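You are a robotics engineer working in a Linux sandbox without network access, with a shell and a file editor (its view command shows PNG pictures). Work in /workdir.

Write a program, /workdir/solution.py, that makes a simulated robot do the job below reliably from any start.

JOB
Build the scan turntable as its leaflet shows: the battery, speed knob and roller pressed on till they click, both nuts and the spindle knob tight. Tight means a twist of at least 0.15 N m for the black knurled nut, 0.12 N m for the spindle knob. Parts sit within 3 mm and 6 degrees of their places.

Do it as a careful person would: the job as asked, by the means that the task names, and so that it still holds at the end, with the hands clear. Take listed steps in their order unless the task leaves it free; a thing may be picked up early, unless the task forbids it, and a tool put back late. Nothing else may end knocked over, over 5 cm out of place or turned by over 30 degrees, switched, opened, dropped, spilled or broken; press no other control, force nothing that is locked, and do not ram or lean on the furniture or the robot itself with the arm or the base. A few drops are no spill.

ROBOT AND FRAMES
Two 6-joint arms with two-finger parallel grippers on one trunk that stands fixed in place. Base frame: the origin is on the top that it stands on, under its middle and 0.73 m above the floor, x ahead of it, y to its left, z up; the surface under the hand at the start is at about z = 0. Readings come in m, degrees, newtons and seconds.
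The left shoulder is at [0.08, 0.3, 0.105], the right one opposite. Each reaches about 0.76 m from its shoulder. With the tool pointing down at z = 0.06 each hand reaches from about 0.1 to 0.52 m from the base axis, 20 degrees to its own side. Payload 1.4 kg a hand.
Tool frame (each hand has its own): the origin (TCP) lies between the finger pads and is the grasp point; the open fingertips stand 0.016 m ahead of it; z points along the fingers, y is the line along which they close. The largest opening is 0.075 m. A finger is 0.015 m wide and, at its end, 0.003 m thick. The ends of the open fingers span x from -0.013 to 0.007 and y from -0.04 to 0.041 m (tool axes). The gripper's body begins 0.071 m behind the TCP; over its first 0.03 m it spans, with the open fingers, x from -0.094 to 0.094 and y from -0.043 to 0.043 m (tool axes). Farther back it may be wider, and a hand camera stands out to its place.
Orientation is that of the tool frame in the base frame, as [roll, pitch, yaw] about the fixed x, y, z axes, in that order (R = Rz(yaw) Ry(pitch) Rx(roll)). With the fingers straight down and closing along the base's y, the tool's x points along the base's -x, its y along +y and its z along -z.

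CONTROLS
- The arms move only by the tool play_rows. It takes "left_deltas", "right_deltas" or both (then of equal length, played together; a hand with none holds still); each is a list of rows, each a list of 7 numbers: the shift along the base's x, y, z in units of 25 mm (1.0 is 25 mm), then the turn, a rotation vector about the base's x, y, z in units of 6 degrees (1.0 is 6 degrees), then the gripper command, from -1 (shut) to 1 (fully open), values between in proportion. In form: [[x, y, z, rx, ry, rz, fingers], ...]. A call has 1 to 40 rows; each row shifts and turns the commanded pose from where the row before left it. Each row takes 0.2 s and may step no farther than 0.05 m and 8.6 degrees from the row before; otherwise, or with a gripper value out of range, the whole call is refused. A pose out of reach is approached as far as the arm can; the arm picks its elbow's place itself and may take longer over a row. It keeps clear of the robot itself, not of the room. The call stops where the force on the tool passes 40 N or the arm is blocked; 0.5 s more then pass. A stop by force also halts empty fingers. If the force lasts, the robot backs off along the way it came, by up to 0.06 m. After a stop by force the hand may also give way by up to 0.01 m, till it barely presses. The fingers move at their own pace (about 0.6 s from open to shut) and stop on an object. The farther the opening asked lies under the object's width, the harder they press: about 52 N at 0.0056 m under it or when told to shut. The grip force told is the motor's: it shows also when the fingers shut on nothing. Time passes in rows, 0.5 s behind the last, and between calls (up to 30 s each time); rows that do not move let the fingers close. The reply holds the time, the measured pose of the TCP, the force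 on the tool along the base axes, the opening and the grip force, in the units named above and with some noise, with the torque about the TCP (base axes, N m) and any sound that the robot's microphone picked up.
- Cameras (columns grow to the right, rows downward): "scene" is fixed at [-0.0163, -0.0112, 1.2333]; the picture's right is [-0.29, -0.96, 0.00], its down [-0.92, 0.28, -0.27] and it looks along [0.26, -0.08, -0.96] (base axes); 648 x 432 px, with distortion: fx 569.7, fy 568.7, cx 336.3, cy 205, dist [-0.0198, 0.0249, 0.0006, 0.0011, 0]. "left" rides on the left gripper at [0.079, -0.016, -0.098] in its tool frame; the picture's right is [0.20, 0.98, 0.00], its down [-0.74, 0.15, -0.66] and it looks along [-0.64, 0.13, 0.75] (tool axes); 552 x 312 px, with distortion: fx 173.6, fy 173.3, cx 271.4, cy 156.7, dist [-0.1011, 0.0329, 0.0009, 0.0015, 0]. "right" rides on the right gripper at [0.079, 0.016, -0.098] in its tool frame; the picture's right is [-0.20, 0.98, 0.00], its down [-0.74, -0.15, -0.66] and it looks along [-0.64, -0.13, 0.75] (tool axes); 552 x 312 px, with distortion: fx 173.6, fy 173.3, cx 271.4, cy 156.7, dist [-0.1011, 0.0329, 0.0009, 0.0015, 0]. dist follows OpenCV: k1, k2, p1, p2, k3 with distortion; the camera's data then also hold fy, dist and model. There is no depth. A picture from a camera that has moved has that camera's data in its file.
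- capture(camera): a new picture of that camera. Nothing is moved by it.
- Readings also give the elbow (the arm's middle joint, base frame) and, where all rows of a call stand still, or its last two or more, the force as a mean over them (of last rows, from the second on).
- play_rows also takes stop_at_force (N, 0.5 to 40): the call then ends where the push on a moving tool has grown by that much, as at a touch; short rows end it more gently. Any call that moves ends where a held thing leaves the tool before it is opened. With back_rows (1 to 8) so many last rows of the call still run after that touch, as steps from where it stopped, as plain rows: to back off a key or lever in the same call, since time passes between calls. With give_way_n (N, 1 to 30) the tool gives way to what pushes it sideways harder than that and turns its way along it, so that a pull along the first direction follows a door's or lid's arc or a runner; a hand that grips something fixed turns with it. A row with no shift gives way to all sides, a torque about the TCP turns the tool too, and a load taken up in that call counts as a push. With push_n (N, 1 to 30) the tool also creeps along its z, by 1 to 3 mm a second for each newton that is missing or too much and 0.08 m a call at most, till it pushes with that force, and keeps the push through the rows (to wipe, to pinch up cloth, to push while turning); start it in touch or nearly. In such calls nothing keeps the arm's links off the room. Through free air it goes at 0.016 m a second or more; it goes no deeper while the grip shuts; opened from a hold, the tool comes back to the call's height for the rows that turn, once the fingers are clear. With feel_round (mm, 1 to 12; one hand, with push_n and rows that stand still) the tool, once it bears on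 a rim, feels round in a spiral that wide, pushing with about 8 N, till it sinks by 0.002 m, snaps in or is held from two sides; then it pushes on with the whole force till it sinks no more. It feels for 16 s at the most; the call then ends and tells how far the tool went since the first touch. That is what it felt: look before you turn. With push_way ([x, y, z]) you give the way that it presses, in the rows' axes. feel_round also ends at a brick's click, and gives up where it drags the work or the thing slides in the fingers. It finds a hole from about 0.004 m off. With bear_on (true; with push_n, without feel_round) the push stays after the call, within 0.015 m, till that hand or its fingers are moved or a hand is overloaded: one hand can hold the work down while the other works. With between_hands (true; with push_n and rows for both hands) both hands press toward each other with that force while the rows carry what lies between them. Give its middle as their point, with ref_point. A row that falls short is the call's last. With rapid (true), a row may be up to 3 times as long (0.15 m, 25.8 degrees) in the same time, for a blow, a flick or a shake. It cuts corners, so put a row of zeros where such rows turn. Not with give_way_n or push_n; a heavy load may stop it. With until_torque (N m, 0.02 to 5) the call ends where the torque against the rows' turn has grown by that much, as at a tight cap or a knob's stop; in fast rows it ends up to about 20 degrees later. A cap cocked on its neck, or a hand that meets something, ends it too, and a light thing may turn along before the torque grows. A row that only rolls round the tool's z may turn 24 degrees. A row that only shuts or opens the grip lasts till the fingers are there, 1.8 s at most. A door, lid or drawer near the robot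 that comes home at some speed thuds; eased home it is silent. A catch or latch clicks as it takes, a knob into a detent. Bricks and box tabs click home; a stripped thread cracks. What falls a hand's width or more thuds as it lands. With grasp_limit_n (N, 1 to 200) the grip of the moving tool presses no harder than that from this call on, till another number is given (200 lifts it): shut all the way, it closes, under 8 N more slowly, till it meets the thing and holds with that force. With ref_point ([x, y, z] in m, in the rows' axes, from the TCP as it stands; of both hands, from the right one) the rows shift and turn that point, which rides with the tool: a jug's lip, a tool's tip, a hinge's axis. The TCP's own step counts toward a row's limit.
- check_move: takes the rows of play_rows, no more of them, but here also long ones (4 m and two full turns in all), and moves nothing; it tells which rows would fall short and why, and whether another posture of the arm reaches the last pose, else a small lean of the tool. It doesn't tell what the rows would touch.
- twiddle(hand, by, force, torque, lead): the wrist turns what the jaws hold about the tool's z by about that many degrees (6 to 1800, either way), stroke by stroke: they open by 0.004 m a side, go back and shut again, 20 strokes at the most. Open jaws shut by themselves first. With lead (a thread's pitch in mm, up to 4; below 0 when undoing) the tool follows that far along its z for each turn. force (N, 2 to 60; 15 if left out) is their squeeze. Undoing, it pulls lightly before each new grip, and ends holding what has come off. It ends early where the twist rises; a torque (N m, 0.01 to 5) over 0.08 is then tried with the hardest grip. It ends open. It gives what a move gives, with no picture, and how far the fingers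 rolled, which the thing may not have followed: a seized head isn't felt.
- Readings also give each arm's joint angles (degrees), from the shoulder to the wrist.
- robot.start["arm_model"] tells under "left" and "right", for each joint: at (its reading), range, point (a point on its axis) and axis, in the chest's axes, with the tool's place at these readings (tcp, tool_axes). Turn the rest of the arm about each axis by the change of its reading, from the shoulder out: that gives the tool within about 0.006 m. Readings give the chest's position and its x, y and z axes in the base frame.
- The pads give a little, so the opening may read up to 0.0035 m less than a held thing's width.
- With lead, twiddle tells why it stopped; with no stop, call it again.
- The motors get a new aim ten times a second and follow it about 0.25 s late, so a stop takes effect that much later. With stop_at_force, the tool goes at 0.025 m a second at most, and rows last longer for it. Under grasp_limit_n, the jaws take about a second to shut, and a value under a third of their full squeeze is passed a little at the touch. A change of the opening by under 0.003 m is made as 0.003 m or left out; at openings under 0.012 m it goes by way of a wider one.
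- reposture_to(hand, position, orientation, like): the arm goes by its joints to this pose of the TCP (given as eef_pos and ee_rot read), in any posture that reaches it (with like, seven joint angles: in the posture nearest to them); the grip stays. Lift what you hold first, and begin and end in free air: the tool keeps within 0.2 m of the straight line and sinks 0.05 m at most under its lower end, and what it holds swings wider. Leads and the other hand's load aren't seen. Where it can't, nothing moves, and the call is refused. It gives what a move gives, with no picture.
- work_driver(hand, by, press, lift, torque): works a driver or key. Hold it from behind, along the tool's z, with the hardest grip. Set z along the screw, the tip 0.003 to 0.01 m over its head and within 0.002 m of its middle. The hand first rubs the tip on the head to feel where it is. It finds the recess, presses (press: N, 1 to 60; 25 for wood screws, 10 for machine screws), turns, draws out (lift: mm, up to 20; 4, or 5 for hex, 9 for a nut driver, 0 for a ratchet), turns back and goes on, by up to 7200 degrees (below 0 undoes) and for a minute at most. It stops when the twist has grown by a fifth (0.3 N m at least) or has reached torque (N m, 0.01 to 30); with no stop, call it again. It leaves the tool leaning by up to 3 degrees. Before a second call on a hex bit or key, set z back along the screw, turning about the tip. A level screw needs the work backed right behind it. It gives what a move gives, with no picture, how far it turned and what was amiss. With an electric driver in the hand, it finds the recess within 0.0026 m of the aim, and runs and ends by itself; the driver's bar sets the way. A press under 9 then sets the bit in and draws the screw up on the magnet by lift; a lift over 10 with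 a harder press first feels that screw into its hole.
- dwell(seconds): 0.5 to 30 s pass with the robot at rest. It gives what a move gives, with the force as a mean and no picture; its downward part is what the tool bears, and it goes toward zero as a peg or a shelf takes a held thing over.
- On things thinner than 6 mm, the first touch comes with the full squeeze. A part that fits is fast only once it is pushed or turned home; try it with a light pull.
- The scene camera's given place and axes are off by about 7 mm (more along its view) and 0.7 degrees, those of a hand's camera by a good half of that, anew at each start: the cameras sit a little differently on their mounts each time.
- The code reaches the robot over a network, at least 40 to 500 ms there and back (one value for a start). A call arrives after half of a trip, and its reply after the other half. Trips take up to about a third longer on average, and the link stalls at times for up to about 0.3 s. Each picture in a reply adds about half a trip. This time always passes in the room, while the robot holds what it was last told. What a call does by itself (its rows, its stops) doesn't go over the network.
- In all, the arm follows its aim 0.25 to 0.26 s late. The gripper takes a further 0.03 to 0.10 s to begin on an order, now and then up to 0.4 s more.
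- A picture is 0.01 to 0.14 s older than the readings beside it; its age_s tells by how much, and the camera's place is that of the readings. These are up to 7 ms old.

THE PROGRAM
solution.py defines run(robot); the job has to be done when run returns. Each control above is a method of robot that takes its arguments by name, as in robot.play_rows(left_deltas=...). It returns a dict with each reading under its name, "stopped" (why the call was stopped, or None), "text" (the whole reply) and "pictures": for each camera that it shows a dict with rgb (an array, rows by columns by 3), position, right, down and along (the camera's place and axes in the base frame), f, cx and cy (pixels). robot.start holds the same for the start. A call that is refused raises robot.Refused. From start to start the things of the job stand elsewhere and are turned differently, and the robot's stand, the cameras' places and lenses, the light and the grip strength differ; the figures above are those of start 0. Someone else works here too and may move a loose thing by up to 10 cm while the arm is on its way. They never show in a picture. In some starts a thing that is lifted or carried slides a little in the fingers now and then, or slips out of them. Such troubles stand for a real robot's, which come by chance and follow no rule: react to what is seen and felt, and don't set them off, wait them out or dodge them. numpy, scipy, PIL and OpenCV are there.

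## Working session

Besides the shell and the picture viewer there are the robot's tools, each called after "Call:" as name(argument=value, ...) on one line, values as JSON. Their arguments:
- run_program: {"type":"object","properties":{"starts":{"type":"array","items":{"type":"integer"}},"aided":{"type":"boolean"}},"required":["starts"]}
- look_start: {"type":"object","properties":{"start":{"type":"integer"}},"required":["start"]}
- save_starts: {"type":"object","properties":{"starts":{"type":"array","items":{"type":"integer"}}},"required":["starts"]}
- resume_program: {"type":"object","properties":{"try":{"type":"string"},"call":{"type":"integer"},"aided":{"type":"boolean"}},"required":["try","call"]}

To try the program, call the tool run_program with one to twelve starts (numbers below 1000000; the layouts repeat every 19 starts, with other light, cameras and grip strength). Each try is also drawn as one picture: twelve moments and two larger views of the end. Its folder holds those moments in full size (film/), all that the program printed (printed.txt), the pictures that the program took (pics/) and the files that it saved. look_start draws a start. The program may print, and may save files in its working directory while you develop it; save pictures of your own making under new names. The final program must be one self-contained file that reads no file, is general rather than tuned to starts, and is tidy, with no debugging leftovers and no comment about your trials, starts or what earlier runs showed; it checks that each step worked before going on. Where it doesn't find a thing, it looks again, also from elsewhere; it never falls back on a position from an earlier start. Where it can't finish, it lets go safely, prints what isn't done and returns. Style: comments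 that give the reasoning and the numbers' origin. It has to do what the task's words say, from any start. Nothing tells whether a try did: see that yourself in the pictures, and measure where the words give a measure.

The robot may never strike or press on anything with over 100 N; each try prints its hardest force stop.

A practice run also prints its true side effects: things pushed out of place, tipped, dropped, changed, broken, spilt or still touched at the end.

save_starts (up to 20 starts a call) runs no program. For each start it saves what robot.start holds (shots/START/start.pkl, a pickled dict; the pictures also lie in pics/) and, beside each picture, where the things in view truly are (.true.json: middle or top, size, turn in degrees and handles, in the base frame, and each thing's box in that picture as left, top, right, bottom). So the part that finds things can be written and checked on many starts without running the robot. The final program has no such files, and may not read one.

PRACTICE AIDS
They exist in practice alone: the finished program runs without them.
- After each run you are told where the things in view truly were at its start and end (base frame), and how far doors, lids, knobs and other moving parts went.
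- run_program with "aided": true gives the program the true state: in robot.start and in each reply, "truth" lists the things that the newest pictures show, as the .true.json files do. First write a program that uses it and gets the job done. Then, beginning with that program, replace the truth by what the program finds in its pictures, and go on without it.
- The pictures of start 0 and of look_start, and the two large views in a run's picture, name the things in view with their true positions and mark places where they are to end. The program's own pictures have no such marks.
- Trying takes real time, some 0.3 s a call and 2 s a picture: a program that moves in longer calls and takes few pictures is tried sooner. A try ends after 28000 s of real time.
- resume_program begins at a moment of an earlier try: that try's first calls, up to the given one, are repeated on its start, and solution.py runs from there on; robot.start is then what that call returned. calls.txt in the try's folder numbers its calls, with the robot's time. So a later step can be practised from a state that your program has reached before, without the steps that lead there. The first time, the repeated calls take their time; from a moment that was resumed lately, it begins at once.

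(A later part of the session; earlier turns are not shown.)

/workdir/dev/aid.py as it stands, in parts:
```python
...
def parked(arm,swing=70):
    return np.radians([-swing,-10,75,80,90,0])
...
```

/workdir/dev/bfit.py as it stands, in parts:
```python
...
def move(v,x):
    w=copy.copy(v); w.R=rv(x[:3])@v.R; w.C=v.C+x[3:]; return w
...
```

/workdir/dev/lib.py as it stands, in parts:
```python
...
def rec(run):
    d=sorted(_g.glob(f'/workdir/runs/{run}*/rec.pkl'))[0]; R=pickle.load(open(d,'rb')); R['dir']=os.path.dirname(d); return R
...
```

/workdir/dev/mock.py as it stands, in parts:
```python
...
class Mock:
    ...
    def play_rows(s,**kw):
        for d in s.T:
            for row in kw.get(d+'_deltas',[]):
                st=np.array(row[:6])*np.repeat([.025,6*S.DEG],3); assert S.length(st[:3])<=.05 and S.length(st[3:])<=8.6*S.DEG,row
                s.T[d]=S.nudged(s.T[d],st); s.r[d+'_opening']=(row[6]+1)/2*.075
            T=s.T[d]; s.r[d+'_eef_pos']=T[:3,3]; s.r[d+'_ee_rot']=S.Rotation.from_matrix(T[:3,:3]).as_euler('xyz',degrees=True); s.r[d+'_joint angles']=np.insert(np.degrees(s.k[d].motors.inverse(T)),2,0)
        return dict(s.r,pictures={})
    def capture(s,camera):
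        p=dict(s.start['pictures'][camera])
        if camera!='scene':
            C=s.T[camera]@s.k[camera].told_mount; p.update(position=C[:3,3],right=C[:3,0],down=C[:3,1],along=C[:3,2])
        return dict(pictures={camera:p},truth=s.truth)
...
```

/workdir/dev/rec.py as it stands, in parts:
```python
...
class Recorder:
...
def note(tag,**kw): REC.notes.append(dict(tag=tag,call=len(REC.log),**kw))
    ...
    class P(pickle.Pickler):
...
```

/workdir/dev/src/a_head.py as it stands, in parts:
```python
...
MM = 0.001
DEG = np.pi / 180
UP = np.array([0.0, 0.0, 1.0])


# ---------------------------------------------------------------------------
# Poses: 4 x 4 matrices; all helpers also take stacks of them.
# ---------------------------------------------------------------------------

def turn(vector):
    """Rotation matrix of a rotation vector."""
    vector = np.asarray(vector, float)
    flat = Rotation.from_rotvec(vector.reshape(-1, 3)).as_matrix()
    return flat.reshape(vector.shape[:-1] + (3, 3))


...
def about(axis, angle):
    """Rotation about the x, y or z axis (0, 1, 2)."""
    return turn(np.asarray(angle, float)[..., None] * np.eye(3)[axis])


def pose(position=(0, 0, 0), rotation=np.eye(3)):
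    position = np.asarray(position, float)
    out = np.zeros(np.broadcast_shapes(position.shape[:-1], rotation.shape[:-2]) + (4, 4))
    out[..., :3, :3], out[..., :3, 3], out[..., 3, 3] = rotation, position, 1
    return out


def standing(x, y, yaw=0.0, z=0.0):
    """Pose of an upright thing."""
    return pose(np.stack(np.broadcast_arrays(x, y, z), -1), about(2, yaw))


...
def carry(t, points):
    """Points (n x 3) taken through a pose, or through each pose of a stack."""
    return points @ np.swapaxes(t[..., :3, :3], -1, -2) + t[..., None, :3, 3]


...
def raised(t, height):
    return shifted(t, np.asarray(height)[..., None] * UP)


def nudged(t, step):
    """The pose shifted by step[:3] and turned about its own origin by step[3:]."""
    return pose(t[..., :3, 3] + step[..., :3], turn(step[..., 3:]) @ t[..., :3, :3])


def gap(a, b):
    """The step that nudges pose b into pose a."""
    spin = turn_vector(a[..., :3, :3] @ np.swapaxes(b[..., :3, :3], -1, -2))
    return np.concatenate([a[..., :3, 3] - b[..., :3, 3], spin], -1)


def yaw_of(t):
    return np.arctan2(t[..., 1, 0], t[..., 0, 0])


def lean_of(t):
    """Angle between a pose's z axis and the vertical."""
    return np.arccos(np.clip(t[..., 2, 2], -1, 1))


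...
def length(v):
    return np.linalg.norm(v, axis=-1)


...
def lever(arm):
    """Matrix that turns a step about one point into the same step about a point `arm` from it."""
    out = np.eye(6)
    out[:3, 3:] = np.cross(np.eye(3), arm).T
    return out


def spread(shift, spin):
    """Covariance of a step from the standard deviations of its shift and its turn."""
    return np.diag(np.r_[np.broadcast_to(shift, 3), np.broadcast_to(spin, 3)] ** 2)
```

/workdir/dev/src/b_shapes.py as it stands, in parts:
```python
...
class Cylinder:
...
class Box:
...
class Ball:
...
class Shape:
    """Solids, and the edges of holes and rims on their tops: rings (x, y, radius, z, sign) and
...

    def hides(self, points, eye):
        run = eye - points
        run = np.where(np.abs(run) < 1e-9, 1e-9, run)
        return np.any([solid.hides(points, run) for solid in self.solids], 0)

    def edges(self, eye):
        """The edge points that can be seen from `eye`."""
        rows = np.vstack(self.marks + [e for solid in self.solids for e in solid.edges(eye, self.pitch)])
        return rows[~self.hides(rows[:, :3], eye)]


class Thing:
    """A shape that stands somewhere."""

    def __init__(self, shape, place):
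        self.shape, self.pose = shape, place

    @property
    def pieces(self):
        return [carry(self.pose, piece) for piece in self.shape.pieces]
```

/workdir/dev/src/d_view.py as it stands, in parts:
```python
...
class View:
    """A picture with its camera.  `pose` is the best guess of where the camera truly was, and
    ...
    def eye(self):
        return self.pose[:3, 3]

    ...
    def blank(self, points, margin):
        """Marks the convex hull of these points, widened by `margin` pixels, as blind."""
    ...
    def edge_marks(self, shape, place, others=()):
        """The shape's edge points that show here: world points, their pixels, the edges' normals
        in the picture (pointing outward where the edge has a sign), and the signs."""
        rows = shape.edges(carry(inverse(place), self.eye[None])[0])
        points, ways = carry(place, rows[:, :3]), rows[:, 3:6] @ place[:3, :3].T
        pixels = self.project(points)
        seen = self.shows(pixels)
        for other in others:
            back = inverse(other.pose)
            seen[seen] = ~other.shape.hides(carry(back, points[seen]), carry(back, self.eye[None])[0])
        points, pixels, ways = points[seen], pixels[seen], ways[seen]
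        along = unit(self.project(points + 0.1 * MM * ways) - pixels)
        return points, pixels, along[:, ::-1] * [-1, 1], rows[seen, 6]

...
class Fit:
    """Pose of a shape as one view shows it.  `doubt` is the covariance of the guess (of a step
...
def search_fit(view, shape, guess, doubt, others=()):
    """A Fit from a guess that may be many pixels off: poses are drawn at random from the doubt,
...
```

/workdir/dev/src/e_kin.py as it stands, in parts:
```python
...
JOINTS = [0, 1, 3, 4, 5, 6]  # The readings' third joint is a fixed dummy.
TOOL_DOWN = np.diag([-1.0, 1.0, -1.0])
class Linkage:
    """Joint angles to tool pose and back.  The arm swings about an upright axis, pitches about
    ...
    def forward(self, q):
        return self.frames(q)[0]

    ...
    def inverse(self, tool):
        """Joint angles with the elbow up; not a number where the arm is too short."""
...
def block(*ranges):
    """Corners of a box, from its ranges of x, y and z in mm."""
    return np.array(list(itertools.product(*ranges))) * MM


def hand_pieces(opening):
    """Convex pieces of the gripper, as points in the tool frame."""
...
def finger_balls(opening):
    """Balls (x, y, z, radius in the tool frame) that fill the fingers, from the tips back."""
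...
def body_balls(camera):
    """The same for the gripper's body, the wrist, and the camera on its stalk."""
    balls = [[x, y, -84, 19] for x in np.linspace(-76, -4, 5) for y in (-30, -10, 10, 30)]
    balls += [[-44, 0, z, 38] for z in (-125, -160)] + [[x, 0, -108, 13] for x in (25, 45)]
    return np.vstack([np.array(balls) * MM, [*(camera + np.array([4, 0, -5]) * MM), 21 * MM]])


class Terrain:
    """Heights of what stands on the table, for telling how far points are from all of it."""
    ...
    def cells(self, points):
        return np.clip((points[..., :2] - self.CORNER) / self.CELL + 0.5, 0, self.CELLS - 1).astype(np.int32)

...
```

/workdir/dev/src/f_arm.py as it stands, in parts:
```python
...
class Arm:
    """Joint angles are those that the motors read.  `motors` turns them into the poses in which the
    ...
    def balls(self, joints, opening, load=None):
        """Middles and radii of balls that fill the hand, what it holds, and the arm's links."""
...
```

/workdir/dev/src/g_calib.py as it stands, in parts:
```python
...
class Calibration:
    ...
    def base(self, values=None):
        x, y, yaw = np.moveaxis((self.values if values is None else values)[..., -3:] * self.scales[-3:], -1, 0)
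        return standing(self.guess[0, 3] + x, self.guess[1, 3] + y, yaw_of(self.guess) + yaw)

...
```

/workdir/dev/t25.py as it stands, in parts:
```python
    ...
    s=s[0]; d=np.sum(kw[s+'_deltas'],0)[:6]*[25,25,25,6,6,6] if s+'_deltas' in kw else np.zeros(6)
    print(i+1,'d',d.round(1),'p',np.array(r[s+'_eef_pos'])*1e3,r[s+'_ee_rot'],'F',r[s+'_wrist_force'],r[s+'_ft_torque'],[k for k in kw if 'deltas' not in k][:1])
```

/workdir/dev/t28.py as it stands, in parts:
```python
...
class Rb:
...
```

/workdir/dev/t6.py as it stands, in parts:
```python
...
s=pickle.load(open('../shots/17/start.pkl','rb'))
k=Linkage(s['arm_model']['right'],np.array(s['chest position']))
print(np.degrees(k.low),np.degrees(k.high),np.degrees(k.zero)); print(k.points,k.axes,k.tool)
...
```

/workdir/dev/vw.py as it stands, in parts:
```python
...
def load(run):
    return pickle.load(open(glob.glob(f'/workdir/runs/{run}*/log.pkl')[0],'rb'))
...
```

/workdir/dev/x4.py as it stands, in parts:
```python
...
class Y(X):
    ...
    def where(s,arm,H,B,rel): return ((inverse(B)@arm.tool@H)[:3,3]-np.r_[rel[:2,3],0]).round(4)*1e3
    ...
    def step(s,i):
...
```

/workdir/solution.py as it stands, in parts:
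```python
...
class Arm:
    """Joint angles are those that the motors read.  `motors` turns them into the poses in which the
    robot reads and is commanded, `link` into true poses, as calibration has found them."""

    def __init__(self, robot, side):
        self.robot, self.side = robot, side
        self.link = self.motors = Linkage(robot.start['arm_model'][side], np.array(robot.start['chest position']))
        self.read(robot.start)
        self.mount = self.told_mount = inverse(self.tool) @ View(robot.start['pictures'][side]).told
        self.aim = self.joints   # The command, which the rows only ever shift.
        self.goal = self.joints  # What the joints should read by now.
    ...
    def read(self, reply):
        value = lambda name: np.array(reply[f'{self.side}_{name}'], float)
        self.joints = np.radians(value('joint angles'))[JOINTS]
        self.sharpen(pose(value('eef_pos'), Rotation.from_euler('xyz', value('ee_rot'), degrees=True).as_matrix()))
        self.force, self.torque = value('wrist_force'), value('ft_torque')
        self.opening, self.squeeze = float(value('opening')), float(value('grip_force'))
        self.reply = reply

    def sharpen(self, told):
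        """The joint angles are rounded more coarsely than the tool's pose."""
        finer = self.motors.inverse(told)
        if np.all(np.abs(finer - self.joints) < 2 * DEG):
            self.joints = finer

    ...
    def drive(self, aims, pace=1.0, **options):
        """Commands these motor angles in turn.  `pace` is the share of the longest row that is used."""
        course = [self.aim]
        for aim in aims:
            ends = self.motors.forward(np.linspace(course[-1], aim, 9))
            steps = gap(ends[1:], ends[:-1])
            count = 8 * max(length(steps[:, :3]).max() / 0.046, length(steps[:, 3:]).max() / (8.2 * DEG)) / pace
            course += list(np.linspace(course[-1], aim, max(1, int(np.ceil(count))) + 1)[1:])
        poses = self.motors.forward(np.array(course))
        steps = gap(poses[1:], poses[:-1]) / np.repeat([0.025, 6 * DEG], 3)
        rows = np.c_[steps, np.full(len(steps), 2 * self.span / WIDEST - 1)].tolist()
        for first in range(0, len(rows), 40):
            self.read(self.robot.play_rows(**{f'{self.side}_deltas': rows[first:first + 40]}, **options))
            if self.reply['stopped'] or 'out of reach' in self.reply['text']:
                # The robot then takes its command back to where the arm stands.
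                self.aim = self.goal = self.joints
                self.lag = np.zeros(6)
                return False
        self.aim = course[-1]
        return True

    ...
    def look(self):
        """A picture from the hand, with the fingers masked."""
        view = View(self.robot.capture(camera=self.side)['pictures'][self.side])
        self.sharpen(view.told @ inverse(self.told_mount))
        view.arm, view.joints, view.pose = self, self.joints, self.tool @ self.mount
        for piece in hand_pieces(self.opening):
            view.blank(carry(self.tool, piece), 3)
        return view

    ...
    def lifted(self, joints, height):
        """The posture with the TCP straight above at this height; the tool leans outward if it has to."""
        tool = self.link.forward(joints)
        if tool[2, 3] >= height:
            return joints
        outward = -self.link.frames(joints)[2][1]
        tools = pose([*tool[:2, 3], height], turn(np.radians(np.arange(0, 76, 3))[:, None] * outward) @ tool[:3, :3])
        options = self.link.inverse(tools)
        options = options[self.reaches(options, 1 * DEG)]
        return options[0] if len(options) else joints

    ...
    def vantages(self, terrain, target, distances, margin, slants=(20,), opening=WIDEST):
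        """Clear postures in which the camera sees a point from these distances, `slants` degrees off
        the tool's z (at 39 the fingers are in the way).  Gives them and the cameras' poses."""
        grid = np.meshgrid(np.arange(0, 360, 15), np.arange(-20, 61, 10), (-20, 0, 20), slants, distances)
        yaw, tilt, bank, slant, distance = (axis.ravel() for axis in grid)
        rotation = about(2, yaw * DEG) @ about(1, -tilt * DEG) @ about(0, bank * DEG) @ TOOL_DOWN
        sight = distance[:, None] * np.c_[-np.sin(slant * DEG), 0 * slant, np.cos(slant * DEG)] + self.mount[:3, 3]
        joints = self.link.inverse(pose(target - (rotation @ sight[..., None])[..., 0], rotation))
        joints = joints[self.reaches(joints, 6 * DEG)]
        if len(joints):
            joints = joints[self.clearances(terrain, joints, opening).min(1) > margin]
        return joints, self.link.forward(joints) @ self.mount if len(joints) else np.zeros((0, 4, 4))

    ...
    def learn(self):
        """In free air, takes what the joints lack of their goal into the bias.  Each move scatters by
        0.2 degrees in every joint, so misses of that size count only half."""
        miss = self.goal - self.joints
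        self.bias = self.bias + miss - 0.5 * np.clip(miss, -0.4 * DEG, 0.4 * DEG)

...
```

```bash
cd /workdir/dev; mkdir -p old; cp -r src old/src_ctx3; cat > src/c_kit.py <<'EOF'


# ---------------------------------------------------------------------------
# The kit.  Sizes were measured by fitting these shapes to close pictures from all sides.
# ---------------------------------------------------------------------------

def thirds(radius, middle=0.0):
    return [(middle + radius * np.cos(a), radius * np.sin(a)) for a in np.radians([0, 120, 240])]


# Places on the base plate, whose x runs from the battery's end to the turntable's (mm).
FRAME, PINS, MOTOR_RING, AXLE, SPINDLE = (-88.6, 38), (-88.8, -34.5), (-29.6, 0), (1.2, 0), (52, 0)
STUDS = [(-29.6, -43.1), (-29.6, 43.1)]
POST_RINGS = thirds(48.2, SPINDLE[0])
PLATE = 13.5


def stepped_pin(at, *steps):
    """A pin on the plate, from the radius and the top of each of its steps."""
    lows = [PLATE] + [top for _, top in steps]
    return [Cylinder(radius, low, top, 'metal', at=at) for (radius, top), low in zip(steps, lows)]


BASE = Shape(
    [Box((250, 140), 2.7, PLATE, 'dark', sign=1), Cylinder(17.3, PLATE, 25.2, 'metal', at=MOTOR_RING, sign=-1)]
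    + [Cylinder(2.2, PLATE, 21, 'yellow', at=(PINS[0] + x, PINS[1]), sign=-1) for x in (-14, 14)]
    + [Cylinder(13.3, PLATE, 25.1, 'metal', at=at, sign=-1) for at in POST_RINGS]
    + [solid for at in STUDS for solid in stepped_pin(at, (6.4, 58), (2.7, 76.8))]
    + stepped_pin(AXLE, (6.7, 43.4), (3.9, 61.3)) + stepped_pin(SPINDLE, (9.1, 43.6), (5, 87.6), (2.4, 97.2)),
    rings=[(*MOTOR_RING, 14.1, 25.2, 1)] + [(*at, 9.3, 25.1, 1) for at in POST_RINGS],
    frames=[(*FRAME, 61.2, 39.5, 18.7, -1), (*FRAME, 53.4, 31.9, 18.7, 1)], pitch=3)


class Kind(Shape):
    """A kind of part.  It is gripped `level` above its foot, across one of its `widths` (along
    its y and, if there are two, along its x), or anyhow if the grip is `round`.  Turned by
    `period` degrees it is the same."""

    def __init__(self, name, solids, level, widths, round=True, period=15, **marks):
        super().__init__(solids, **marks)
        self.name, self.level, self.period = name, level * MM, period
        self.grips = {yaw: widths[0] * MM for yaw in range(0, 360, 15)} if round else {
            yaw + half: width * MM for yaw, width in zip((0, 90), widths) for half in (0, 180) if width}


CONTROLLER = Kind('speed controller', [Box((45.7, 35.6), 0.6, 17.5, 'blue'), Cylinder(5.7, 17.5, 20.4, 'metal'),
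                                       Cylinder(2.8, 20.4, 30.3, 'metal')], 11, (36, 46), round=False, period=180)
BATTERY = Kind('battery', [Box((51.6, 30), 0, 19.3, 'green')], 14, (30, 52), round=False, period=180)
MOTOR = Kind('motor', [Cylinder(13.1, 0, 11, 'metal'), Cylinder(13.2, 11, 23.5, 'orange'),
                       Cylinder(13.1, 23.5, 27.5, 'metal'), Cylinder(2.1, 27.5, 38.2, 'metal')], 21, (26,))
SPEED_KNOB = Kind('speed knob', [Cylinder(9.8, 0.5, 14.5, 'white')], 9, (20,))
ROLLER = Kind('roller', [Cylinder(8, 0.1, 12, 'orange')], 9, (16,))
IDLER = Kind('idler', [Cylinder(22.2, 0.8, 11.8, 'black')], 9, (44,), rings=[(0, 0, 17.3, 11.8, -1), (0, 0, 5, 11.8, 1)])
DRUM = Kind('drum', [Cylinder(28.2, 1, 12.1, 'white'), Cylinder(16.1, 12.1, 22.1, 'white')], 20.5, (32,),
            rings=[(0, 0, 5.6, 22.1, 1)])
POST = Kind('ball post', [Cylinder(9, 0, 44.2, 'dark'), Ball(5.6, 46.5, 'metal')], 33, (18,))
BRIDGE = Kind('bridge', [Box((25.8, 110.3), 0, 10.1, 'red')], 8.5, (0, 26), round=False, period=180,
              rings=[(0, y, 4.1, 10.1, 1) for _, y in STUDS])
NUT = Kind('nut', [Cylinder(10.8, 0.5, 15.5, 'black')], 10, (22,), rings=[(0, 0, 3, 15.5, 1)])
BOSSES = thirds(48)
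PLATTER = Kind('platter', [Cylinder(64, 0.5, 6, 'grey'), Cylinder(15, 6, 22, 'grey')]
               + [Cylinder(7.6, 6, 15.3, 'grey', at=at) for at in BOSSES], 16, (30,), period=120,
               rings=[(0, 0, 5.6, 22, 1)] + [(*at, 4.3, 15.3, 1) for at in BOSSES])
SPINDLE_KNOB = Kind('spindle knob', [Cylinder(15.8, 0.5, 15.5, 'metal')], 10, (32,))
PEG = Kind('marker peg', [Cylinder(3.8, 0, 10, 'blue'), Cylinder(6.4, 10, 30.5, 'blue'), Ball(8, 36.7, 'white')], 27, (16,))


class Step:
    """A part and its place, `at` (mm) on the base or on the part that is its `host`.  Heights are
    of the part's foot above the table: it meets the pin or the hole's mouth at `rim` (and nothing
    above `top`), goes in from up to `play` off, and ends at `seat`."""

    def __init__(self, kind, at, seat, rim, play, finish=None, host=None, top=None):
        self.kind, self.at, self.finish, self.host = kind, np.array(at) * MM, finish, host
        self.seat, self.rim, self.play, self.top = seat * MM, rim * MM, play * MM, (top or rim) * MM


# The leaflet's steps, in its order.
STEPS = [Step(CONTROLLER, PINS, 14, 22, 0.9), Step(BATTERY, FRAME, 14, 19, 1.3, 'click'),
         Step(MOTOR, MOTOR_RING, 14, 25.5, 1.5), Step(SPEED_KNOB, (0, 0), 35, 45, 0.9, 'click', CONTROLLER),
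         Step(ROLLER, (0, 0), 44, 53, 0.9, 'click', MOTOR), Step(IDLER, AXLE, 44, 61.5, 1.1),
         Step(DRUM, SPINDLE, 44, 88, 1.3, top=97), *[Step(POST, at, 14, 25.5, 1.2) for at in POST_RINGS],
         Step(BRIDGE, MOTOR_RING, 58, 77, 1.5), *[Step(NUT, at, 68, 77, 1.5, 'screw') for at in STUDS],
         Step(PLATTER, SPINDLE, 66, 88, 1.3, top=97), Step(SPINDLE_KNOB, SPINDLE, 88, 97, 1.5, 'screw'),
         *[Step(PEG, at, 72, 81.5, 1.0, host=PLATTER) for at in BOSSES]]
EOF
python - <<'EOF'
import pickle
st=pickle.load(open('/workdir/shots/0/start.pkl','rb'))
m=st['arm_model']['right']; print(m['range']); print(m['point'])
EOF
grep -h "route lacks" -B1 ../runs/014_start3/printed.txt | cut -c1-120 | head -12; grep -n "out of reach\|near the robot" -r ../runs/014_start17/printed.txt | cut -c1-200 | head -5; python - <<'EOF'
from lib import *
R=rec('014_start17')
for i,l in enumerate(R['log']):
    if isinstance(l[2],dict) and (l[2].get('stopped') or 'reach' in l[2].get('text','')): print(i+1,l[2].get('stopped'),[k for k in l[2] if not k.startswith(('left','right','chest'))],l[2]['right_eef_pos'],l[2]['right_ee_rot'],l[2]['right_joint angles'],l[2].get('out of reach'))
EOF
```

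```text
[[-148.0, 173.0], [-88.0, 118.0], [0.0, 0.0], [2.0, 175.0], [-88.0, 88.0], [2.0, 178.0], [-118.0, 118.0]]
[[0.06, -0.3, -0.0409], [0.08, -0.2998, 0.0], [0.08, -0.2998, 0.0], [0.1959, -0.2989, 0.2372], [0.4474, -0.2968, 0.2563], [0.4852, -0.2965, 0.1815], [0.445, -0.2965, 0.1471]]
[38 94] speed controller right cost 1.7 90 0 12
[38 94] route lacks 4
[43 102]  hover 0.87 [-1.1  1.9  0.2] settle 0 low 0.90 grip 45.1 tip [-0.2 -1.2  6.1]
[44 103] route lacks 17
--
[179 263]  open moved [-0.7 -0.7  0.2] lift miss [-0.1 -0.4  0.8]
[180 263] route lacks 3
--
[425 557]  open moved [-0.3 -0.1 -0.2] lift miss [ 0.3  0.6 -1.5]
[426 557] route lacks 2
--
[434 568]  hover 0.92 [ 0.7  1.8 -2.2] settle 0 low 0.91 grip 16.3 tip [-1.  -0.1 31.5]
51:[197 317] STOP stopped in row 12 (right hand): the arm was blocked (arm near the robot's body); the commanded pose is now the measured one
188 None ['stopped', 'text', 'time_s', 'truth', 'pictures'] [0.142, -0.2204, 0.0581] [175.7, 11.4, 175.9] [35.9, -41.3, 0.0, 145.4, 64.4, 93.9, 39.2] None
190 None ['stopped', 'text', 'time_s', 'truth', 'pictures'] [0.1418, -0.2239, 0.0536] [175.5, 12.1, 176.5] [35.0, -42.7, 0.0, 146.9, 63.5, 93.9, 37.6] None
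191 None ['stopped', 'text', 'time_s', 'truth', 'pictures'] [0.1431, -0.2238, 0.0536] [175.4, 12.4, 176.5] [34.9, -42.7, 0.0, 146.9, 63.3, 94.0, 37.4] None
197 stopped in row 12 (right hand): the arm was blocked (arm near the robot's body); the commanded pose is now the measured one ['stopped', 'text', 'time_s', 'stops so far', 'stopped in row 12 (right hand)', 'truth', 'pictures'] [0.1731, -0.2462, 0.0752] [175.2, 7.0, 157.1] [13.8, -34.6, 0.0, 139.3, 66.8, 90.3, 36.4] None
199 None ['stopped', 'text', 'time_s', 'stops so far', 'truth', 'pictures'] [0.1522, -0.2329, 0.047] [174.9, 6.3, 161.4] [21.9, -37.5, 0.0, 146.9, 62.6, 90.2, 40.2] None
200 None ['stopped', 'text', 'time_s', 'stops so far', 'truth', 'pictures'] [0.1521, -0.2329, 0.047] [174.9, 6.3, 161.5] [21.9, -37.5, 0.0, 146.9, 62.6, 90.2, 40.1] None
```

```bash
cd /workdir/dev; head -c 1500 ../runs/016_start17/printed.txt; cat > t30.py <<'EOF'
from t28 import *
R=rec('014_start17'); a=Arm(Rb(R['start']),'right')
for q in [35.9,-41.3,145.4,64.4,93.9,39.2],[34.9,-42.7,146.9,63.3,94.0,37.4],[13.8,-34.6,139.3,66.8,90.3,36.4],[21.9,-37.5,146.9,62.6,90.2,40.2],[-70,-10,75,80,90,0]:
    q=np.radians(q); M,r=a.balls(q,.04); M,r=M[:-8],r[:-8]; T,P,_=a.link.frames(q); out=[]
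    for A,B in (P[0]*[1,1,0],P[1]),(P[1],P[2]):
        s=np.clip((M-A)@(B-A)/((B-A)@(B-A)),0,1); d=length(M-A-s[:,None]*(B-A))-r; out.append((round(d.min()*1e3),d.argmin()))
    print(out,len(M),round((length(M[:,:2])-r).min()*1e3))
EOF
python t30.py
```

```text
[4 832]  held 0.79 [ 0.4 -0.5  0.4] [ 0.   0.6 -0. ] base 0.67 [ 2.2 -0.7  0.1] settle True 3
[8 835]  held 0.67 [ 0.  -0.1  0.1] [-0.1  0.6  0. ] base 0.70 [1.5 0.8 0. ] settle True 3
[9 837] [-0.6  1.9 70.6] [ 1.3 -0.8  6.6]
[ 0.4  1.9 70.5] 6.2 |[ 0.5  1.5 70.4] 5.6 |[ 0.5  1.4 70.4] 5.7 |[ 0.5  0.9 70.4] 6.1 |[-0.3  0.6 70.6] 7.7 |[-0.1 -2.3 73.4] 9.1 |[ 1.9 -2.1 73.3] 8.5 |[-0.2  1.3 72.4] 5.9 |[-1.   0.3 70.4] 10.8 |[ 0.9 -1.8 73.2] 8.4 |[ 0.6  1.1 70.6] 6.1 |[ 0.1  0.9 70.5] 8.9 |[ 0.  -0.1 70.5] 6.1 |[ 0.5  0.1 70.5] 8.5 |[ 1.4 -0.3 70.4] 8.5 |[-3.1 -0.9 73.4] 9.1 |
[ 1.2 -0.7 70.5] ck 589
0 [ 2.  -0.3 72. ] 20.7 [ 3.4 -3.4 71. ] F [-1.5 -1.8  2.9] T 0.06 
1 [ 1.7 -0.8 70.3] 20.4 [ 3.1 -3.9 69.9] F [-0.9 -1.   4.3] T 0.03 
2 [ 0.8  0.2 70.4] 20.7 [ 2.5 -3.2 69.6] F [-1.2 -2.5  0.6] T 0.09 
3 [ 0.5 -0.2 70.8] 20.7 [ 2.7 -1.6 70.1] F [-3.1 -3.2  0.1] T 0.07 
[([0.073, 0.089], -46.0, 0)]
4 [ 0.5  0.1 71.5] 20.4 [ 2.8 -2.6 70.8] F [-3.3 -1.2  0.1] T 0.07 
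5 [ 1.2 -0.1 71.2] 20.7 [ 2.9 -3.2 70.7] F [-1.  -2.7  2.8] T 0.08 
6 [ 1.1 -0.8 71.5] 20.4 [ 1.8 -4.2 70.9] F [-1.7 -2.7  1.8] T 0.0 
7 [ 1.  -1.  70.3] 20.7 [ 2.2 -3.7 69.8] F [-2.6 -2.   1. ] T 0.03 
[([0.072, 0.088], -1.0, 0)]
8 [ 0.2 -1.1 69.9] 20.7 [ 2.  -2.8 69.8] F [-3.  -3.1  0. ] T 0.02 
9 [ 1.3  0.2 70.8] 20.4 [ 2.5 -3.4 70. ] F [-2.4 -3.4  1.5] T 0.07 
10 [ 0.4 -0.5 70.4] 20.7 [ 2.2 -3.3 70.1] F [-2.  -1.2  3.2] T 0.04 
11 [ 0.3 -0.5 70.2] 20.7 [ 2.2 -3.5 69.7] F [-2.4 -2.8 -0.3] T 0.01 
[([0.071, 0.087], 43.[(50, np.int64(146)), (50, np.int64(146))] 155 188
[(46, np.int64(146)), (46, np.int64(146))] 155 193
[(70, np.int64(108)), (70, np.int64(108))] 155 200
[(48, np.int64(146)), (48, np.int64(146))] 155 186
[(243, np.int64(154)), (143, np.int64(154))] 155 427
```

```bash
cd /workdir/dev; python - <<'EOF'
import re
p='src/a_head.py'; s=open(p).read()
s=s.replace('''UP = np.array([0.0, 0.0, 1.0])
''','''UP = np.array([0.0, 0.0, 1.0])


class Setback(Exception):
    """Something did not go as planned; the step has to be taken up anew."""
''')
s=s.replace('''def spread(shift, spin):
    """Covariance of a step from the standard deviations of its shift and its turn."""
    return np.diag(np.r_[np.broadcast_to(shift, 3), np.broadcast_to(spin, 3)] ** 2)
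''','''def spread(shift, spin, axes=np.eye(3), arm=np.zeros(3)):
    """Covariance of a step, from the standard deviations of a shift along and a turn about these
    axes; the step is taken about a point `arm` from the middle of that turn."""
    root = lever(arm) @ np.kron(np.eye(2), axes) * np.r_[np.broadcast_to(shift, 3), np.broadcast_to(spin, 3)]
    return root @ root.T


def from_line(points, start, end):
    """Distances of points from the straight piece between two others."""
    off, run = points - start[..., None, :], (end - start)[..., None, :]
    return length(off - np.clip((off * run).sum(-1) / (run * run).sum(-1), 0, 1)[..., None] * run)
''')
open(p,'w').write(s)

p='src/b_shapes.py'; s=open(p).read()
s+='''
    def hides(self, points, eye):
        back = inverse(self.pose)
        return self.shape.hides(carry(back, points), carry(back, eye[None])[0])

    def edges(self, eye):
        rows = self.shape.edges(carry(inverse(self.pose), eye[None])[0])
        return np.c_[carry(self.pose, rows[:, :3]), rows[:, 3:6] @ self.pose[:3, :3].T, rows[:, 6]]


class Assembly:
    """Several things that are seen as one shape."""

    def __init__(self, things):
        self.things = list(things)

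    @property
    def pieces(self):
        return [piece for thing in self.things for piece in thing.pieces]

    def hides(self, points, eye):
        return np.any([thing.hides(points, eye) for thing in self.things], 0)

    def edges(self, eye):
        rows = np.vstack([thing.edges(eye) for thing in self.things])
        return rows[~self.hides(rows[:, :3], eye)]
'''
open(p,'w').write(s)

p='src/d_view.py'; s=open(p).read()
s=s.replace('''        rows = shape.edges(carry(inverse(place), self.eye[None])[0])
        points, ways = carry(place, rows[:, :3]), rows[:, 3:6] @ place[:3, :3].T
        pixels''','''        rows = Thing(shape, place).edges(self.eye)
        points, ways = rows[:, :3], rows[:, 3:6]
        pixels''').replace('''            back = inverse(other.pose)
            seen[seen] = ~other.shape.hides(carry(back, points[seen]), carry(back, self.eye[None])[0])
''','''            seen[seen] = ~other.hides(points[seen], self.eye)
''')
open(p,'w').write(s)

p='src/e_kin.py'; s=open(p).read()
s+='''
    def is_bare(self, point, radius):
        """Whether nothing stands within this radius of a point on the table."""
        return self.highest[(*self.cells(point), np.searchsorted(self.beside, min(radius, self.beside[-1])))] == 0
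'''
open(p,'w').write(s)
EOF
cat > src/f_arm.py <<'EOF'


# ---------------------------------------------------------------------------
# Driving an arm.
# ---------------------------------------------------------------------------

WIDEST = 0.075
# Friction keeps each joint this far behind its command (measured by reversing small steps).
SLACK = np.radians([0.25, 0.6, 0.5, 0.55, 0.43, 0.38])
# Swung outward and raised, an arm is out of the other's way and of the scene camera's view.
PARKED = np.radians([-70, -10, 75, 80, 90, 0])
# The robot halts a hand that comes within about 70 mm of the middle of its own upper arm.
OWN_ARM = 0.075


class Arm:
    """Joint angles are those that the motors read.  `motors` turns them into the poses in which the
    robot reads and is commanded, `link` into true poses, as calibration has found them."""

    def __init__(self, robot, side):
        self.robot, self.side = robot, side
        self.link = self.motors = Linkage(robot.start['arm_model'][side], np.array(robot.start['chest position']))
        self.sounds = ''         # All that has been heard since this was last emptied.
        self.read(robot.start)
        self.mount = self.told_mount = inverse(self.tool) @ View(robot.start['pictures'][side]).told
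        self.aim = self.joints   # The command, which the rows only ever shift.
        self.goal = self.joints  # What the joints should read by now.
        self.lag = np.zeros(6)   # The way in which each joint last moved.
        self.bias = np.zeros(6)  # What it takes beyond the slack to bring the joints to their goal.
        self.span = WIDEST       # The opening that is asked for.

    def read(self, reply):
        value = lambda name: np.array(reply[f'{self.side}_{name}'], float)
        self.joints = np.radians(value('joint angles'))[JOINTS]
        self.sharpen(pose(value('eef_pos'), Rotation.from_euler('xyz', value('ee_rot'), degrees=True).as_matrix()))
        self.force, self.torque, self.opening = value('wrist_force'), value('ft_torque'), float(value('opening'))
        self.sounds += str(reply.get('heard') or '')

    def sharpen(self, told):
        """The joint angles are rounded more coarsely than the tool's pose."""
        finer = self.motors.inverse(told)
        if np.all(np.abs(finer - self.joints) < 2 * DEG):
            self.joints = finer

    @property
    def tool(self):
        return self.link.forward(self.joints)

    @property
    def sent(self):
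        """Where the tool was last sent."""
        return self.link.forward(self.goal)

    @property
    def held_up(self):
        """How far the tool stands above where it was sent: a measure of how hard it presses."""
        return self.tool[2, 3] - self.sent[2, 3]

    def reaches(self, joints, margin=3 * DEG):
        return self.link.room(joints) > margin

    def drive(self, aims, pace, **options):
        """Commands these motor angles in turn, in rows of `pace` times the longest that are allowed.
        Gives why the robot stopped short, or None."""
        course = [self.aim]
        for aim in aims:
            ends = self.motors.forward(np.linspace(course[-1], aim, 9))
            steps = gap(ends[1:], ends[:-1])
            count = 8 * max(length(steps[:, :3]).max() / 0.046, length(steps[:, 3:]).max() / (8.2 * DEG)) / pace
            course += list(np.linspace(course[-1], aim, max(1, int(np.ceil(count))) + 1)[1:])
        poses = self.motors.forward(np.array(course))
        steps = gap(poses[1:], poses[:-1]) / np.repeat([0.025, 6 * DEG], 3)
        rows = np.c_[steps, np.full(len(steps), 2 * self.span / WIDEST - 1)].tolist()
        for first in range(0, len(rows), 40):
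            reply = self.robot.play_rows(**{f'{self.side}_deltas': rows[first:first + 40]}, **options)
            self.read(reply)
            if reply['stopped'] or 'out of reach' in reply['text']:
                # The robot then takes its command back to where the arm stands.
                self.aim = self.goal = self.joints
                self.lag = np.zeros(6)
                return reply['stopped'] or 'out of reach'
        self.aim = course[-1]
        return None

    def attempt(self, path, pace=0.3, **options):
        """Moves through these joint angles, commanding each joint ahead by its slack.  Gives why
        the robot stopped short, or None."""
        path, aims = np.atleast_2d(path), []
        if not np.all(self.reaches(path, -3 * DEG)):
            raise Setback(f'the {self.side} arm cannot reach there')
        for goal in path:
            self.lag = np.where(np.abs(goal - self.goal) > 0.06 * DEG, np.sign(goal - self.goal), self.lag)
            self.goal = goal
            aims.append(goal + self.bias + SLACK * self.lag)
        return self.drive(aims, pace, **options)

    def follow(self, path, pace=0.3):
        stop = self.attempt(path, pace)
        if stop:
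            raise Setback(stop)

    def slide(self, *tools, step=8 * MM, pace=0.3):
        """Moves the tool in straight lines through these poses, by at most `step` a row."""
        way = [self.sent]
        for tool in tools:
            run = gap(tool, way[-1])
            count = 1 + int(max(length(run[:3]), 0.1 * length(run[3:])) / step)
            way += list(nudged(way[-1], np.linspace(0, 1, count + 1)[1:, None] * run))
        self.follow(self.link.inverse(np.array(way[1:])), pace)

    def rise(self, height):
        """Goes straight up from where the tool stands, as far as the arm reaches."""
        path = self.link.inverse(raised(self.tool, np.linspace(0, height, 2 + int(height / (8 * MM)))))
        path = path[np.logical_and.accumulate(self.reaches(path, 0))]
        if len(path):
            self.follow(path)

    def relax(self):
        """Takes the pressure off what the tool bears on."""
        self.goal, self.lag = self.joints, np.zeros(6)
        self.follow(self.goal)

    def set_fingers(self, span):
        self.span = float(np.clip(span, 0, WIDEST))
        self.follow(self.goal)

    def learn(self):
        """In free air, takes what the joints lack of their goal into the bias.  Each move scatters by
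        0.2 degrees in every joint, so misses of that size count only half."""
        miss = self.goal - self.joints
        self.bias = self.bias + miss - 0.5 * np.clip(miss, -0.4 * DEG, 0.4 * DEG)

    def settle(self, point, within):
        """Corrects the command until a point of the tool (in its frame) is where it was sent."""
        for _ in range(4):
            miss = gap(self.sent @ pose(point), self.tool @ pose(point))
            if length(miss[:2]) < within and abs(miss[2]) < within + MM and length(miss[3:]) < 1.2 * DEG:
                break
            self.learn()
            lack = self.goal - self.joints
            self.lag = np.where(np.abs(lack) > 0.12 * DEG, np.sign(lack), 0.5 * self.lag)
            self.follow(self.goal)

    def look(self):
        """A picture from the hand, with the fingers masked."""
        view = View(self.robot.capture(camera=self.side)['pictures'][self.side])
        self.sharpen(view.told @ inverse(self.told_mount))
        view.arm, view.joints, view.pose = self, self.joints, self.tool @ self.mount
        for piece in hand_pieces(self.opening):
            view.blank(carry(self.tool, piece), 3)
        return view

    def clearances(self, terrain, joints, opening, load=np.zeros((0, 3))):
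        """For each of a stack of postures, the room around each of the balls that fill the hand
        (its tips first) and the arm's links, and around the points of a load."""
        tool, points, _ = self.link.frames(joints)
        hand = np.vstack([finger_balls(opening), body_balls(self.mount[:3, 3]), np.c_[load, np.zeros(len(load))]])
        middles = carry(tool, hand[:, :3])
        own = np.minimum(from_line(middles, points[..., 1, :], points[..., 2, :]),
                         from_line(middles, points[..., 1, :], points[..., 0, :] * [1, 1, 0])) - OWN_ARM
        shares = [(1, 0.7)] + [(2, share) for share in np.linspace(0, 1, 6)] + [(3, 1)]
        links = np.stack([points[..., i, :] * (1 - s) + points[..., i + 1, :] * s for i, s in shares], -2)
        return np.concatenate([np.minimum(terrain.distance(middles), own) - hand[:, 3],
                               terrain.distance(links) - 0.04], -1)

    def lifted(self, joints, height):
        """The posture with the TCP straight above at this height; the tool leans outward if it has to."""
        tool = self.link.forward(joints)
        if tool[2, 3] >= height:
            return joints
        outward = -self.link.frames(joints)[2][1]
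        tools = pose([*tool[:2, 3], height], turn(np.radians(np.arange(0, 76, 3))[:, None] * outward) @ tool[:3, :3])
        options = self.link.inverse(tools)
        options = options[self.reaches(options, 1 * DEG)]
        return options[0] if len(options) else joints

    def route(self, terrain, goal, load=np.zeros((0, 3)), floor=0.0, margin=0.018):
        """Joint angles of a clear way to a goal: up to `floor` at least, across and down, as low as will
        do.  Near its ends a way may be as tight as they are.  Gives the way and how much room it lacks."""
        best = None
        for height in np.r_[floor, np.arange(max(floor, 0.03) + 0.02, 0.28, 0.03)]:
            sides = []
            for end in self.goal, goal:
                low = self.link.forward(end)[2, 3]
                sides.append([end] + [self.lifted(end, z) for z in np.arange(height, low + 0.005, -0.03)[::-1]])
            way = np.array(sides[0] + sides[1][::-1])
            fine = np.vstack([np.linspace(a, b, 2 + int(np.abs(b - a).max() / (1.5 * DEG))) for a, b in zip(way, way[1:])])
            clear = self.clearances(terrain, fine, self.span or self.opening, load)
            points = self.link.forward(fine)[:, :3, 3]
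            needed = np.min([clear[i] - 2 * MM + 0.2 * length(points - points[i])[:, None] for i in (0, -1)], 0)
            lack = (np.minimum(needed, margin) - clear).max()
            if best is None or lack < best[1] - MM:
                best = way[1:], lack
            if lack <= 2 * MM:
                break
        return best

    def vantages(self, terrain, target, distances, margin, slants=(20,)):
        """Clear postures in which the camera sees a point from these distances, `slants` degrees off
        the tool's z (at 39 the fingers are in the way).  Gives them and the cameras' poses."""
        grid = np.meshgrid(np.arange(0, 360, 15), np.arange(-20, 61, 10), (-20, 0, 20), slants, distances)
        yaw, tilt, bank, slant, distance = (axis.ravel() for axis in grid)
        rotation = about(2, yaw * DEG) @ about(1, -tilt * DEG) @ about(0, bank * DEG) @ TOOL_DOWN
        sight = distance[:, None] * np.c_[-np.sin(slant * DEG), 0 * slant, np.cos(slant * DEG)] + self.mount[:3, 3]
        joints = self.link.inverse(pose(target - (rotation @ sight[..., None])[..., 0], rotation))
        joints = joints[self.reaches(joints, 6 * DEG)]
        if len(joints):
            joints = joints[self.clearances(terrain, joints, WIDEST).min(1) > margin]
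        return joints, self.link.forward(joints) @ self.mount if len(joints) else np.zeros((0, 4, 4))
EOF
cat > src/h_table.py <<'EOF'


# ---------------------------------------------------------------------------
# What is known of the table.
# ---------------------------------------------------------------------------

def fixtures(base_y):
    """Room that the hands keep out of (mm): the wall, the robot's mast and the arms' feet, and the
    leaflets, which lean back by 30 degrees: ours behind the base and the neighbour's to its left."""
    y = base_y / MM
    leaflets = [block((535 + 5 * i, 540 + 5 * i), span, (0, min(270, 15 + 9 * i)))
                for i in range(36) for span in ((y - 230, y + 230), (y + 450, 900))]
    return leaflets + [block((700, 900), (-900, 900), (0, 600)), block((-30, 30), (-30, 30), (0, 1200)),
                       block((-70, 70), (-70, 70), (0, 30))]


class Table:
    """The base's pose, what is fitted to it (in its frame), the loose parts, and other things."""

    def __init__(self, base):
        self.base, self.fixtures = base, fixtures(base[1, 3])
        self.fitted, self.loose, self.clutter = [Thing(BASE, np.eye(4))], [], []

    @property
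    def build(self):
        return Thing(Assembly(self.fitted), self.base)

    def terrain(self, arm, extra=()):
        """All that is in this arm's way, with the other arm as a column where it is parked."""
        y = 300 if arm.side == 'right' else -300
        things = [piece for thing in [self.build] + self.loose for piece in thing.pieces]
        return Terrain(self.fixtures + self.clutter + things + [block((-10, 130), (y - 70, y + 70), (0, 450)), *extra])

    def around(self, part):
        """The things that may hide some of a part."""
        return [self.build] + [other for other in self.loose if other is not part
                               and length(other.pose[:3, 3] - part.pose[:3, 3]) < other.shape.radius + 0.1]

    def host(self, step):
        return next(thing for thing in self.fitted if thing.shape is (step.host or BASE))

    def place(self, step, turn=0.0):
        """Pose of the step's part in the base's frame, once it is fitted."""
        on_host = self.host(step).pose @ standing(*step.at, turn)
        return standing(*on_host[:2, 3], yaw_of(on_host), step.seat)

    def sight_base(self, view, step, part):
        """The base's pose as this view shows it, with `part` in front; brings the step's host up to date.
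        This pose shares the calibration's errors with all else in the view, so they drop out."""
        build = self.build
        away = self.base[:3, 3] - view.eye
        fit = Fit(view, build.shape, self.base, spread(1.5 * MM, 0.4 * DEG, arm=away), [part])
        if fit.match < 0.6:  # The base may have been pushed.
            doubt = spread(1 * MM, 0.3 * DEG, arm=away) + spread([6 * MM, 6 * MM, 0], [0, 0, 3 * DEG])
            fit = max(fit, search_fit(view, build.shape, self.base, doubt, [part]), key=lambda f: f.match)
        note('base', cam=view.pose, tool=view.arm.tool, w=view.arm.opening, pose=fit.pose, match=fit.match, count=fit.count, fitted=[(t.shape, t.pose) for t in self.fitted], part=(part.shape, part.pose))  # DEV
        if fit.match < 0.35:
            raise Setback('the base is not where it was')
        self.base = standing(*fit.pose[:2, 3], yaw_of(fit.pose))
        if step.host:
            # A host has some play in its seat, and the platter may turn.
            host = self.host(step)
            others = [part] + [Thing(t.shape, fit.pose @ t.pose) for t in self.fitted if t is not host]
            doubt = spread([0.4 * MM, 0.4 * MM, 0.2 * MM], [0.1 * DEG, 0.1 * DEG, (4 if step.host is PLATTER else 1) * DEG])
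            seen = Fit(view, host.shape, fit.pose @ host.pose, doubt, others)
            if seen.match > 0.45:
                found = inverse(fit.pose) @ seen.pose
                host.pose = standing(*found[:2, 3], yaw_of(found), host.pose[2, 3])
        return fit.pose
EOF
cat > src/i_plan.py <<'EOF'


# ---------------------------------------------------------------------------
# Choosing the arm and the grip.  A grip is a yaw and a tilt of the tool in the part's frame; the
# tilt is about the line along which the fingers close, and lets the arm reach farther.
# ---------------------------------------------------------------------------

YAWS = np.arange(0, 360, 15)
TILTS = np.array([-10, 0, 6, 12, 18, 24, 30, 36, 45, 54])
PINCH = np.array([1, 0, 11]) * MM  # The middle of the pads' ends, 5 mm behind the fingertips.
TIP_BALLS = 40                     # So many of the hand's balls fill the fingers' ends.


def grip_pose(kind, yaw, tilt):
    rotation = about(2, yaw * DEG) @ about(1, -tilt * DEG) @ TOOL_DOWN
    return pose(kind.level * UP - rotation @ PINCH, rotation)


def headroom(kind, place):
    """The rise from a grip that brings the fingertips 12 mm above the part."""
    return carry(place, kind.hull)[:, 2].max() - carry(place, kind.level * UP[None])[0, 2] + 17 * MM


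def tool_costs(arm, terrain, tools, opening, rise):
    """How awkward each pose of the tool is; infinite where it, or the pose `rise` above it, won't do."""
    low, high = arm.link.inverse(tools), arm.link.inverse(raised(tools, rise))
    room = np.minimum(arm.link.room(low), arm.link.room(high))
    # With a nearly straight elbow the arm is too soft and too vague.
    fine = (room > 3 * DEG) & (low[..., 2] > 25 * DEG) & (high[..., 2] > 20 * DEG)
    costs = np.full(fine.shape, np.inf)
    if fine.any():
        clear = arm.clearances(terrain, low[fine], min(opening, WIDEST))
        tips, rest = clear[:, :TIP_BALLS].min(1), clear[:, TIP_BALLS:].min(1)
        lean = np.pi - lean_of(tools[fine])
        cost = (np.exp(-tips / (3 * MM)) + 3 * np.exp(-rest / (6 * MM)) + 2 * np.exp(-room[fine] / (8 * DEG))
                + ((lean - 10 * DEG) / (22 * DEG)) ** 2)
        costs[fine] = np.where((tips > -1 * MM) & (rest > 3 * MM), cost, np.inf)
    return costs


def grip_costs(arm, terrain, kind, place, rise=None, spare=16 * MM):
    """Costs of all grips (by tilt and yaw) on a part at this place."""
    tools = place @ grip_pose(kind, *np.meshgrid(YAWS, TILTS))
    return tool_costs(arm, terrain, tools, max(kind.grips.values()) + spare, rise or headroom(kind, place))


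def place_costs(arm, terrain, step, place):
    costs = grip_costs(arm, terrain, step.kind, place, step.top - step.seat + 10 * MM, 8 * MM)
    if step.finish == 'screw':
        # A thread takes few strokes only if the hand has room to turn both ways.
        fine = np.isfinite(costs)
        strokes = sum(np.logical_and.accumulate([np.roll(fine, way * i, 1) for i in range(1, 6)]).sum(0) for way in (-1, 1))
        costs = np.where(strokes >= 3, costs + 8 / np.maximum(strokes, 1), np.inf)
    return costs


def carry_costs(kind, here, there):
    """Costs of taking a part between two places, by its turn on the way, the tilt and the grip's yaw."""
    allowed = np.where(np.isin(YAWS, list(kind.grips)), 0, np.inf)
    return np.array([here + allowed + np.roll(there, -i, 1) for i in range(len(YAWS))])


def bare_spots(terrain, kind, near, base):
    """Spots between the robot and the leaflet where a part can stand well clear of all else, nearest first."""
    spots = [np.array([x, y, 0]) for x in np.arange(0.18, 0.47, 0.035) for y in np.arange(-0.42, 0.3, 0.035)]
    spots = [spot for spot in spots if spot[1] < base[1, 3] + 0.3 and terrain.is_bare(spot, kind.radius + 0.018)]
    return sorted(spots, key=lambda spot: length(spot - near))


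class Move:
    """Taking a part by a grip and turning it by `turn`: to its place, or to a `spot` on the table
    from which a better grip or the other arm can take it there."""

    def __init__(self, arm, part, costs, spot=None, extra=0.0):
        turn_index, tilt_index, yaw_index = np.unravel_index(np.argmin(costs), costs.shape)
        self.arm, self.part, self.spot, self.cost = arm, part, spot, costs.min() + extra
        self.turn, self.width = YAWS[turn_index] * DEG, part.shape.grips.get(YAWS[yaw_index])
        self.grip = grip_pose(part.shape, YAWS[yaw_index], TILTS[tilt_index])


def plan_move(table, arms, step, variety):
    """The best next move for a step.  `variety` adds random costs, so that a retry goes another way."""
    kind, place = step.kind, table.base @ table.place(step)
    parts = [part for part in table.loose if part.shape is kind]
    if not parts:
        raise Setback(f'no loose {kind.name} is in sight')
    noise = lambda: variety * np.random.random((len(TILTS), len(YAWS))) + variety * np.random.random()
    terrains = {arm: table.terrain(arm) for arm in arms}
    ends = {arm: place_costs(arm, terrains[arm], step, place) + noise() for arm in arms}
    picks = {(arm, part): grip_costs(arm, terrains[arm], kind, part.pose) + noise() for arm in arms for part in parts}
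    same = np.where(YAWS % kind.period == 0, 0, np.inf)[:, None, None]
    moves = [Move(arm, part, carry_costs(kind, costs, ends[arm]) + same) for (arm, part), costs in picks.items()]
    detour = 2.5  # What setting a part down and taking it again costs by itself.
    if min(move.cost for move in moves) > 2 + detour:
        for spot in bare_spots(terrains[arms[0]], kind, place[:3, 3] * [0.7, 0.7, 0], table.base)[:40:2]:
            there = {arm: grip_costs(arm, terrains[arm], kind, pose(spot)) for arm in arms}
            onward = np.array([min((carry_costs(kind, np.roll(there[arm], -i, 1), ends[arm]) + same).min() for arm in arms)
                               for i in range(len(YAWS))])
            moves += [Move(arm, part, carry_costs(kind, costs, there[arm]) + onward[:, None, None], spot, detour)
                      for (arm, part), costs in picks.items()]
    best = min(moves, key=lambda move: move.cost)
    if not np.isfinite(best.cost):
        raise Setback(f'no grip takes the {kind.name} to its place')
    return best
EOF
```

```text
(no output)
```

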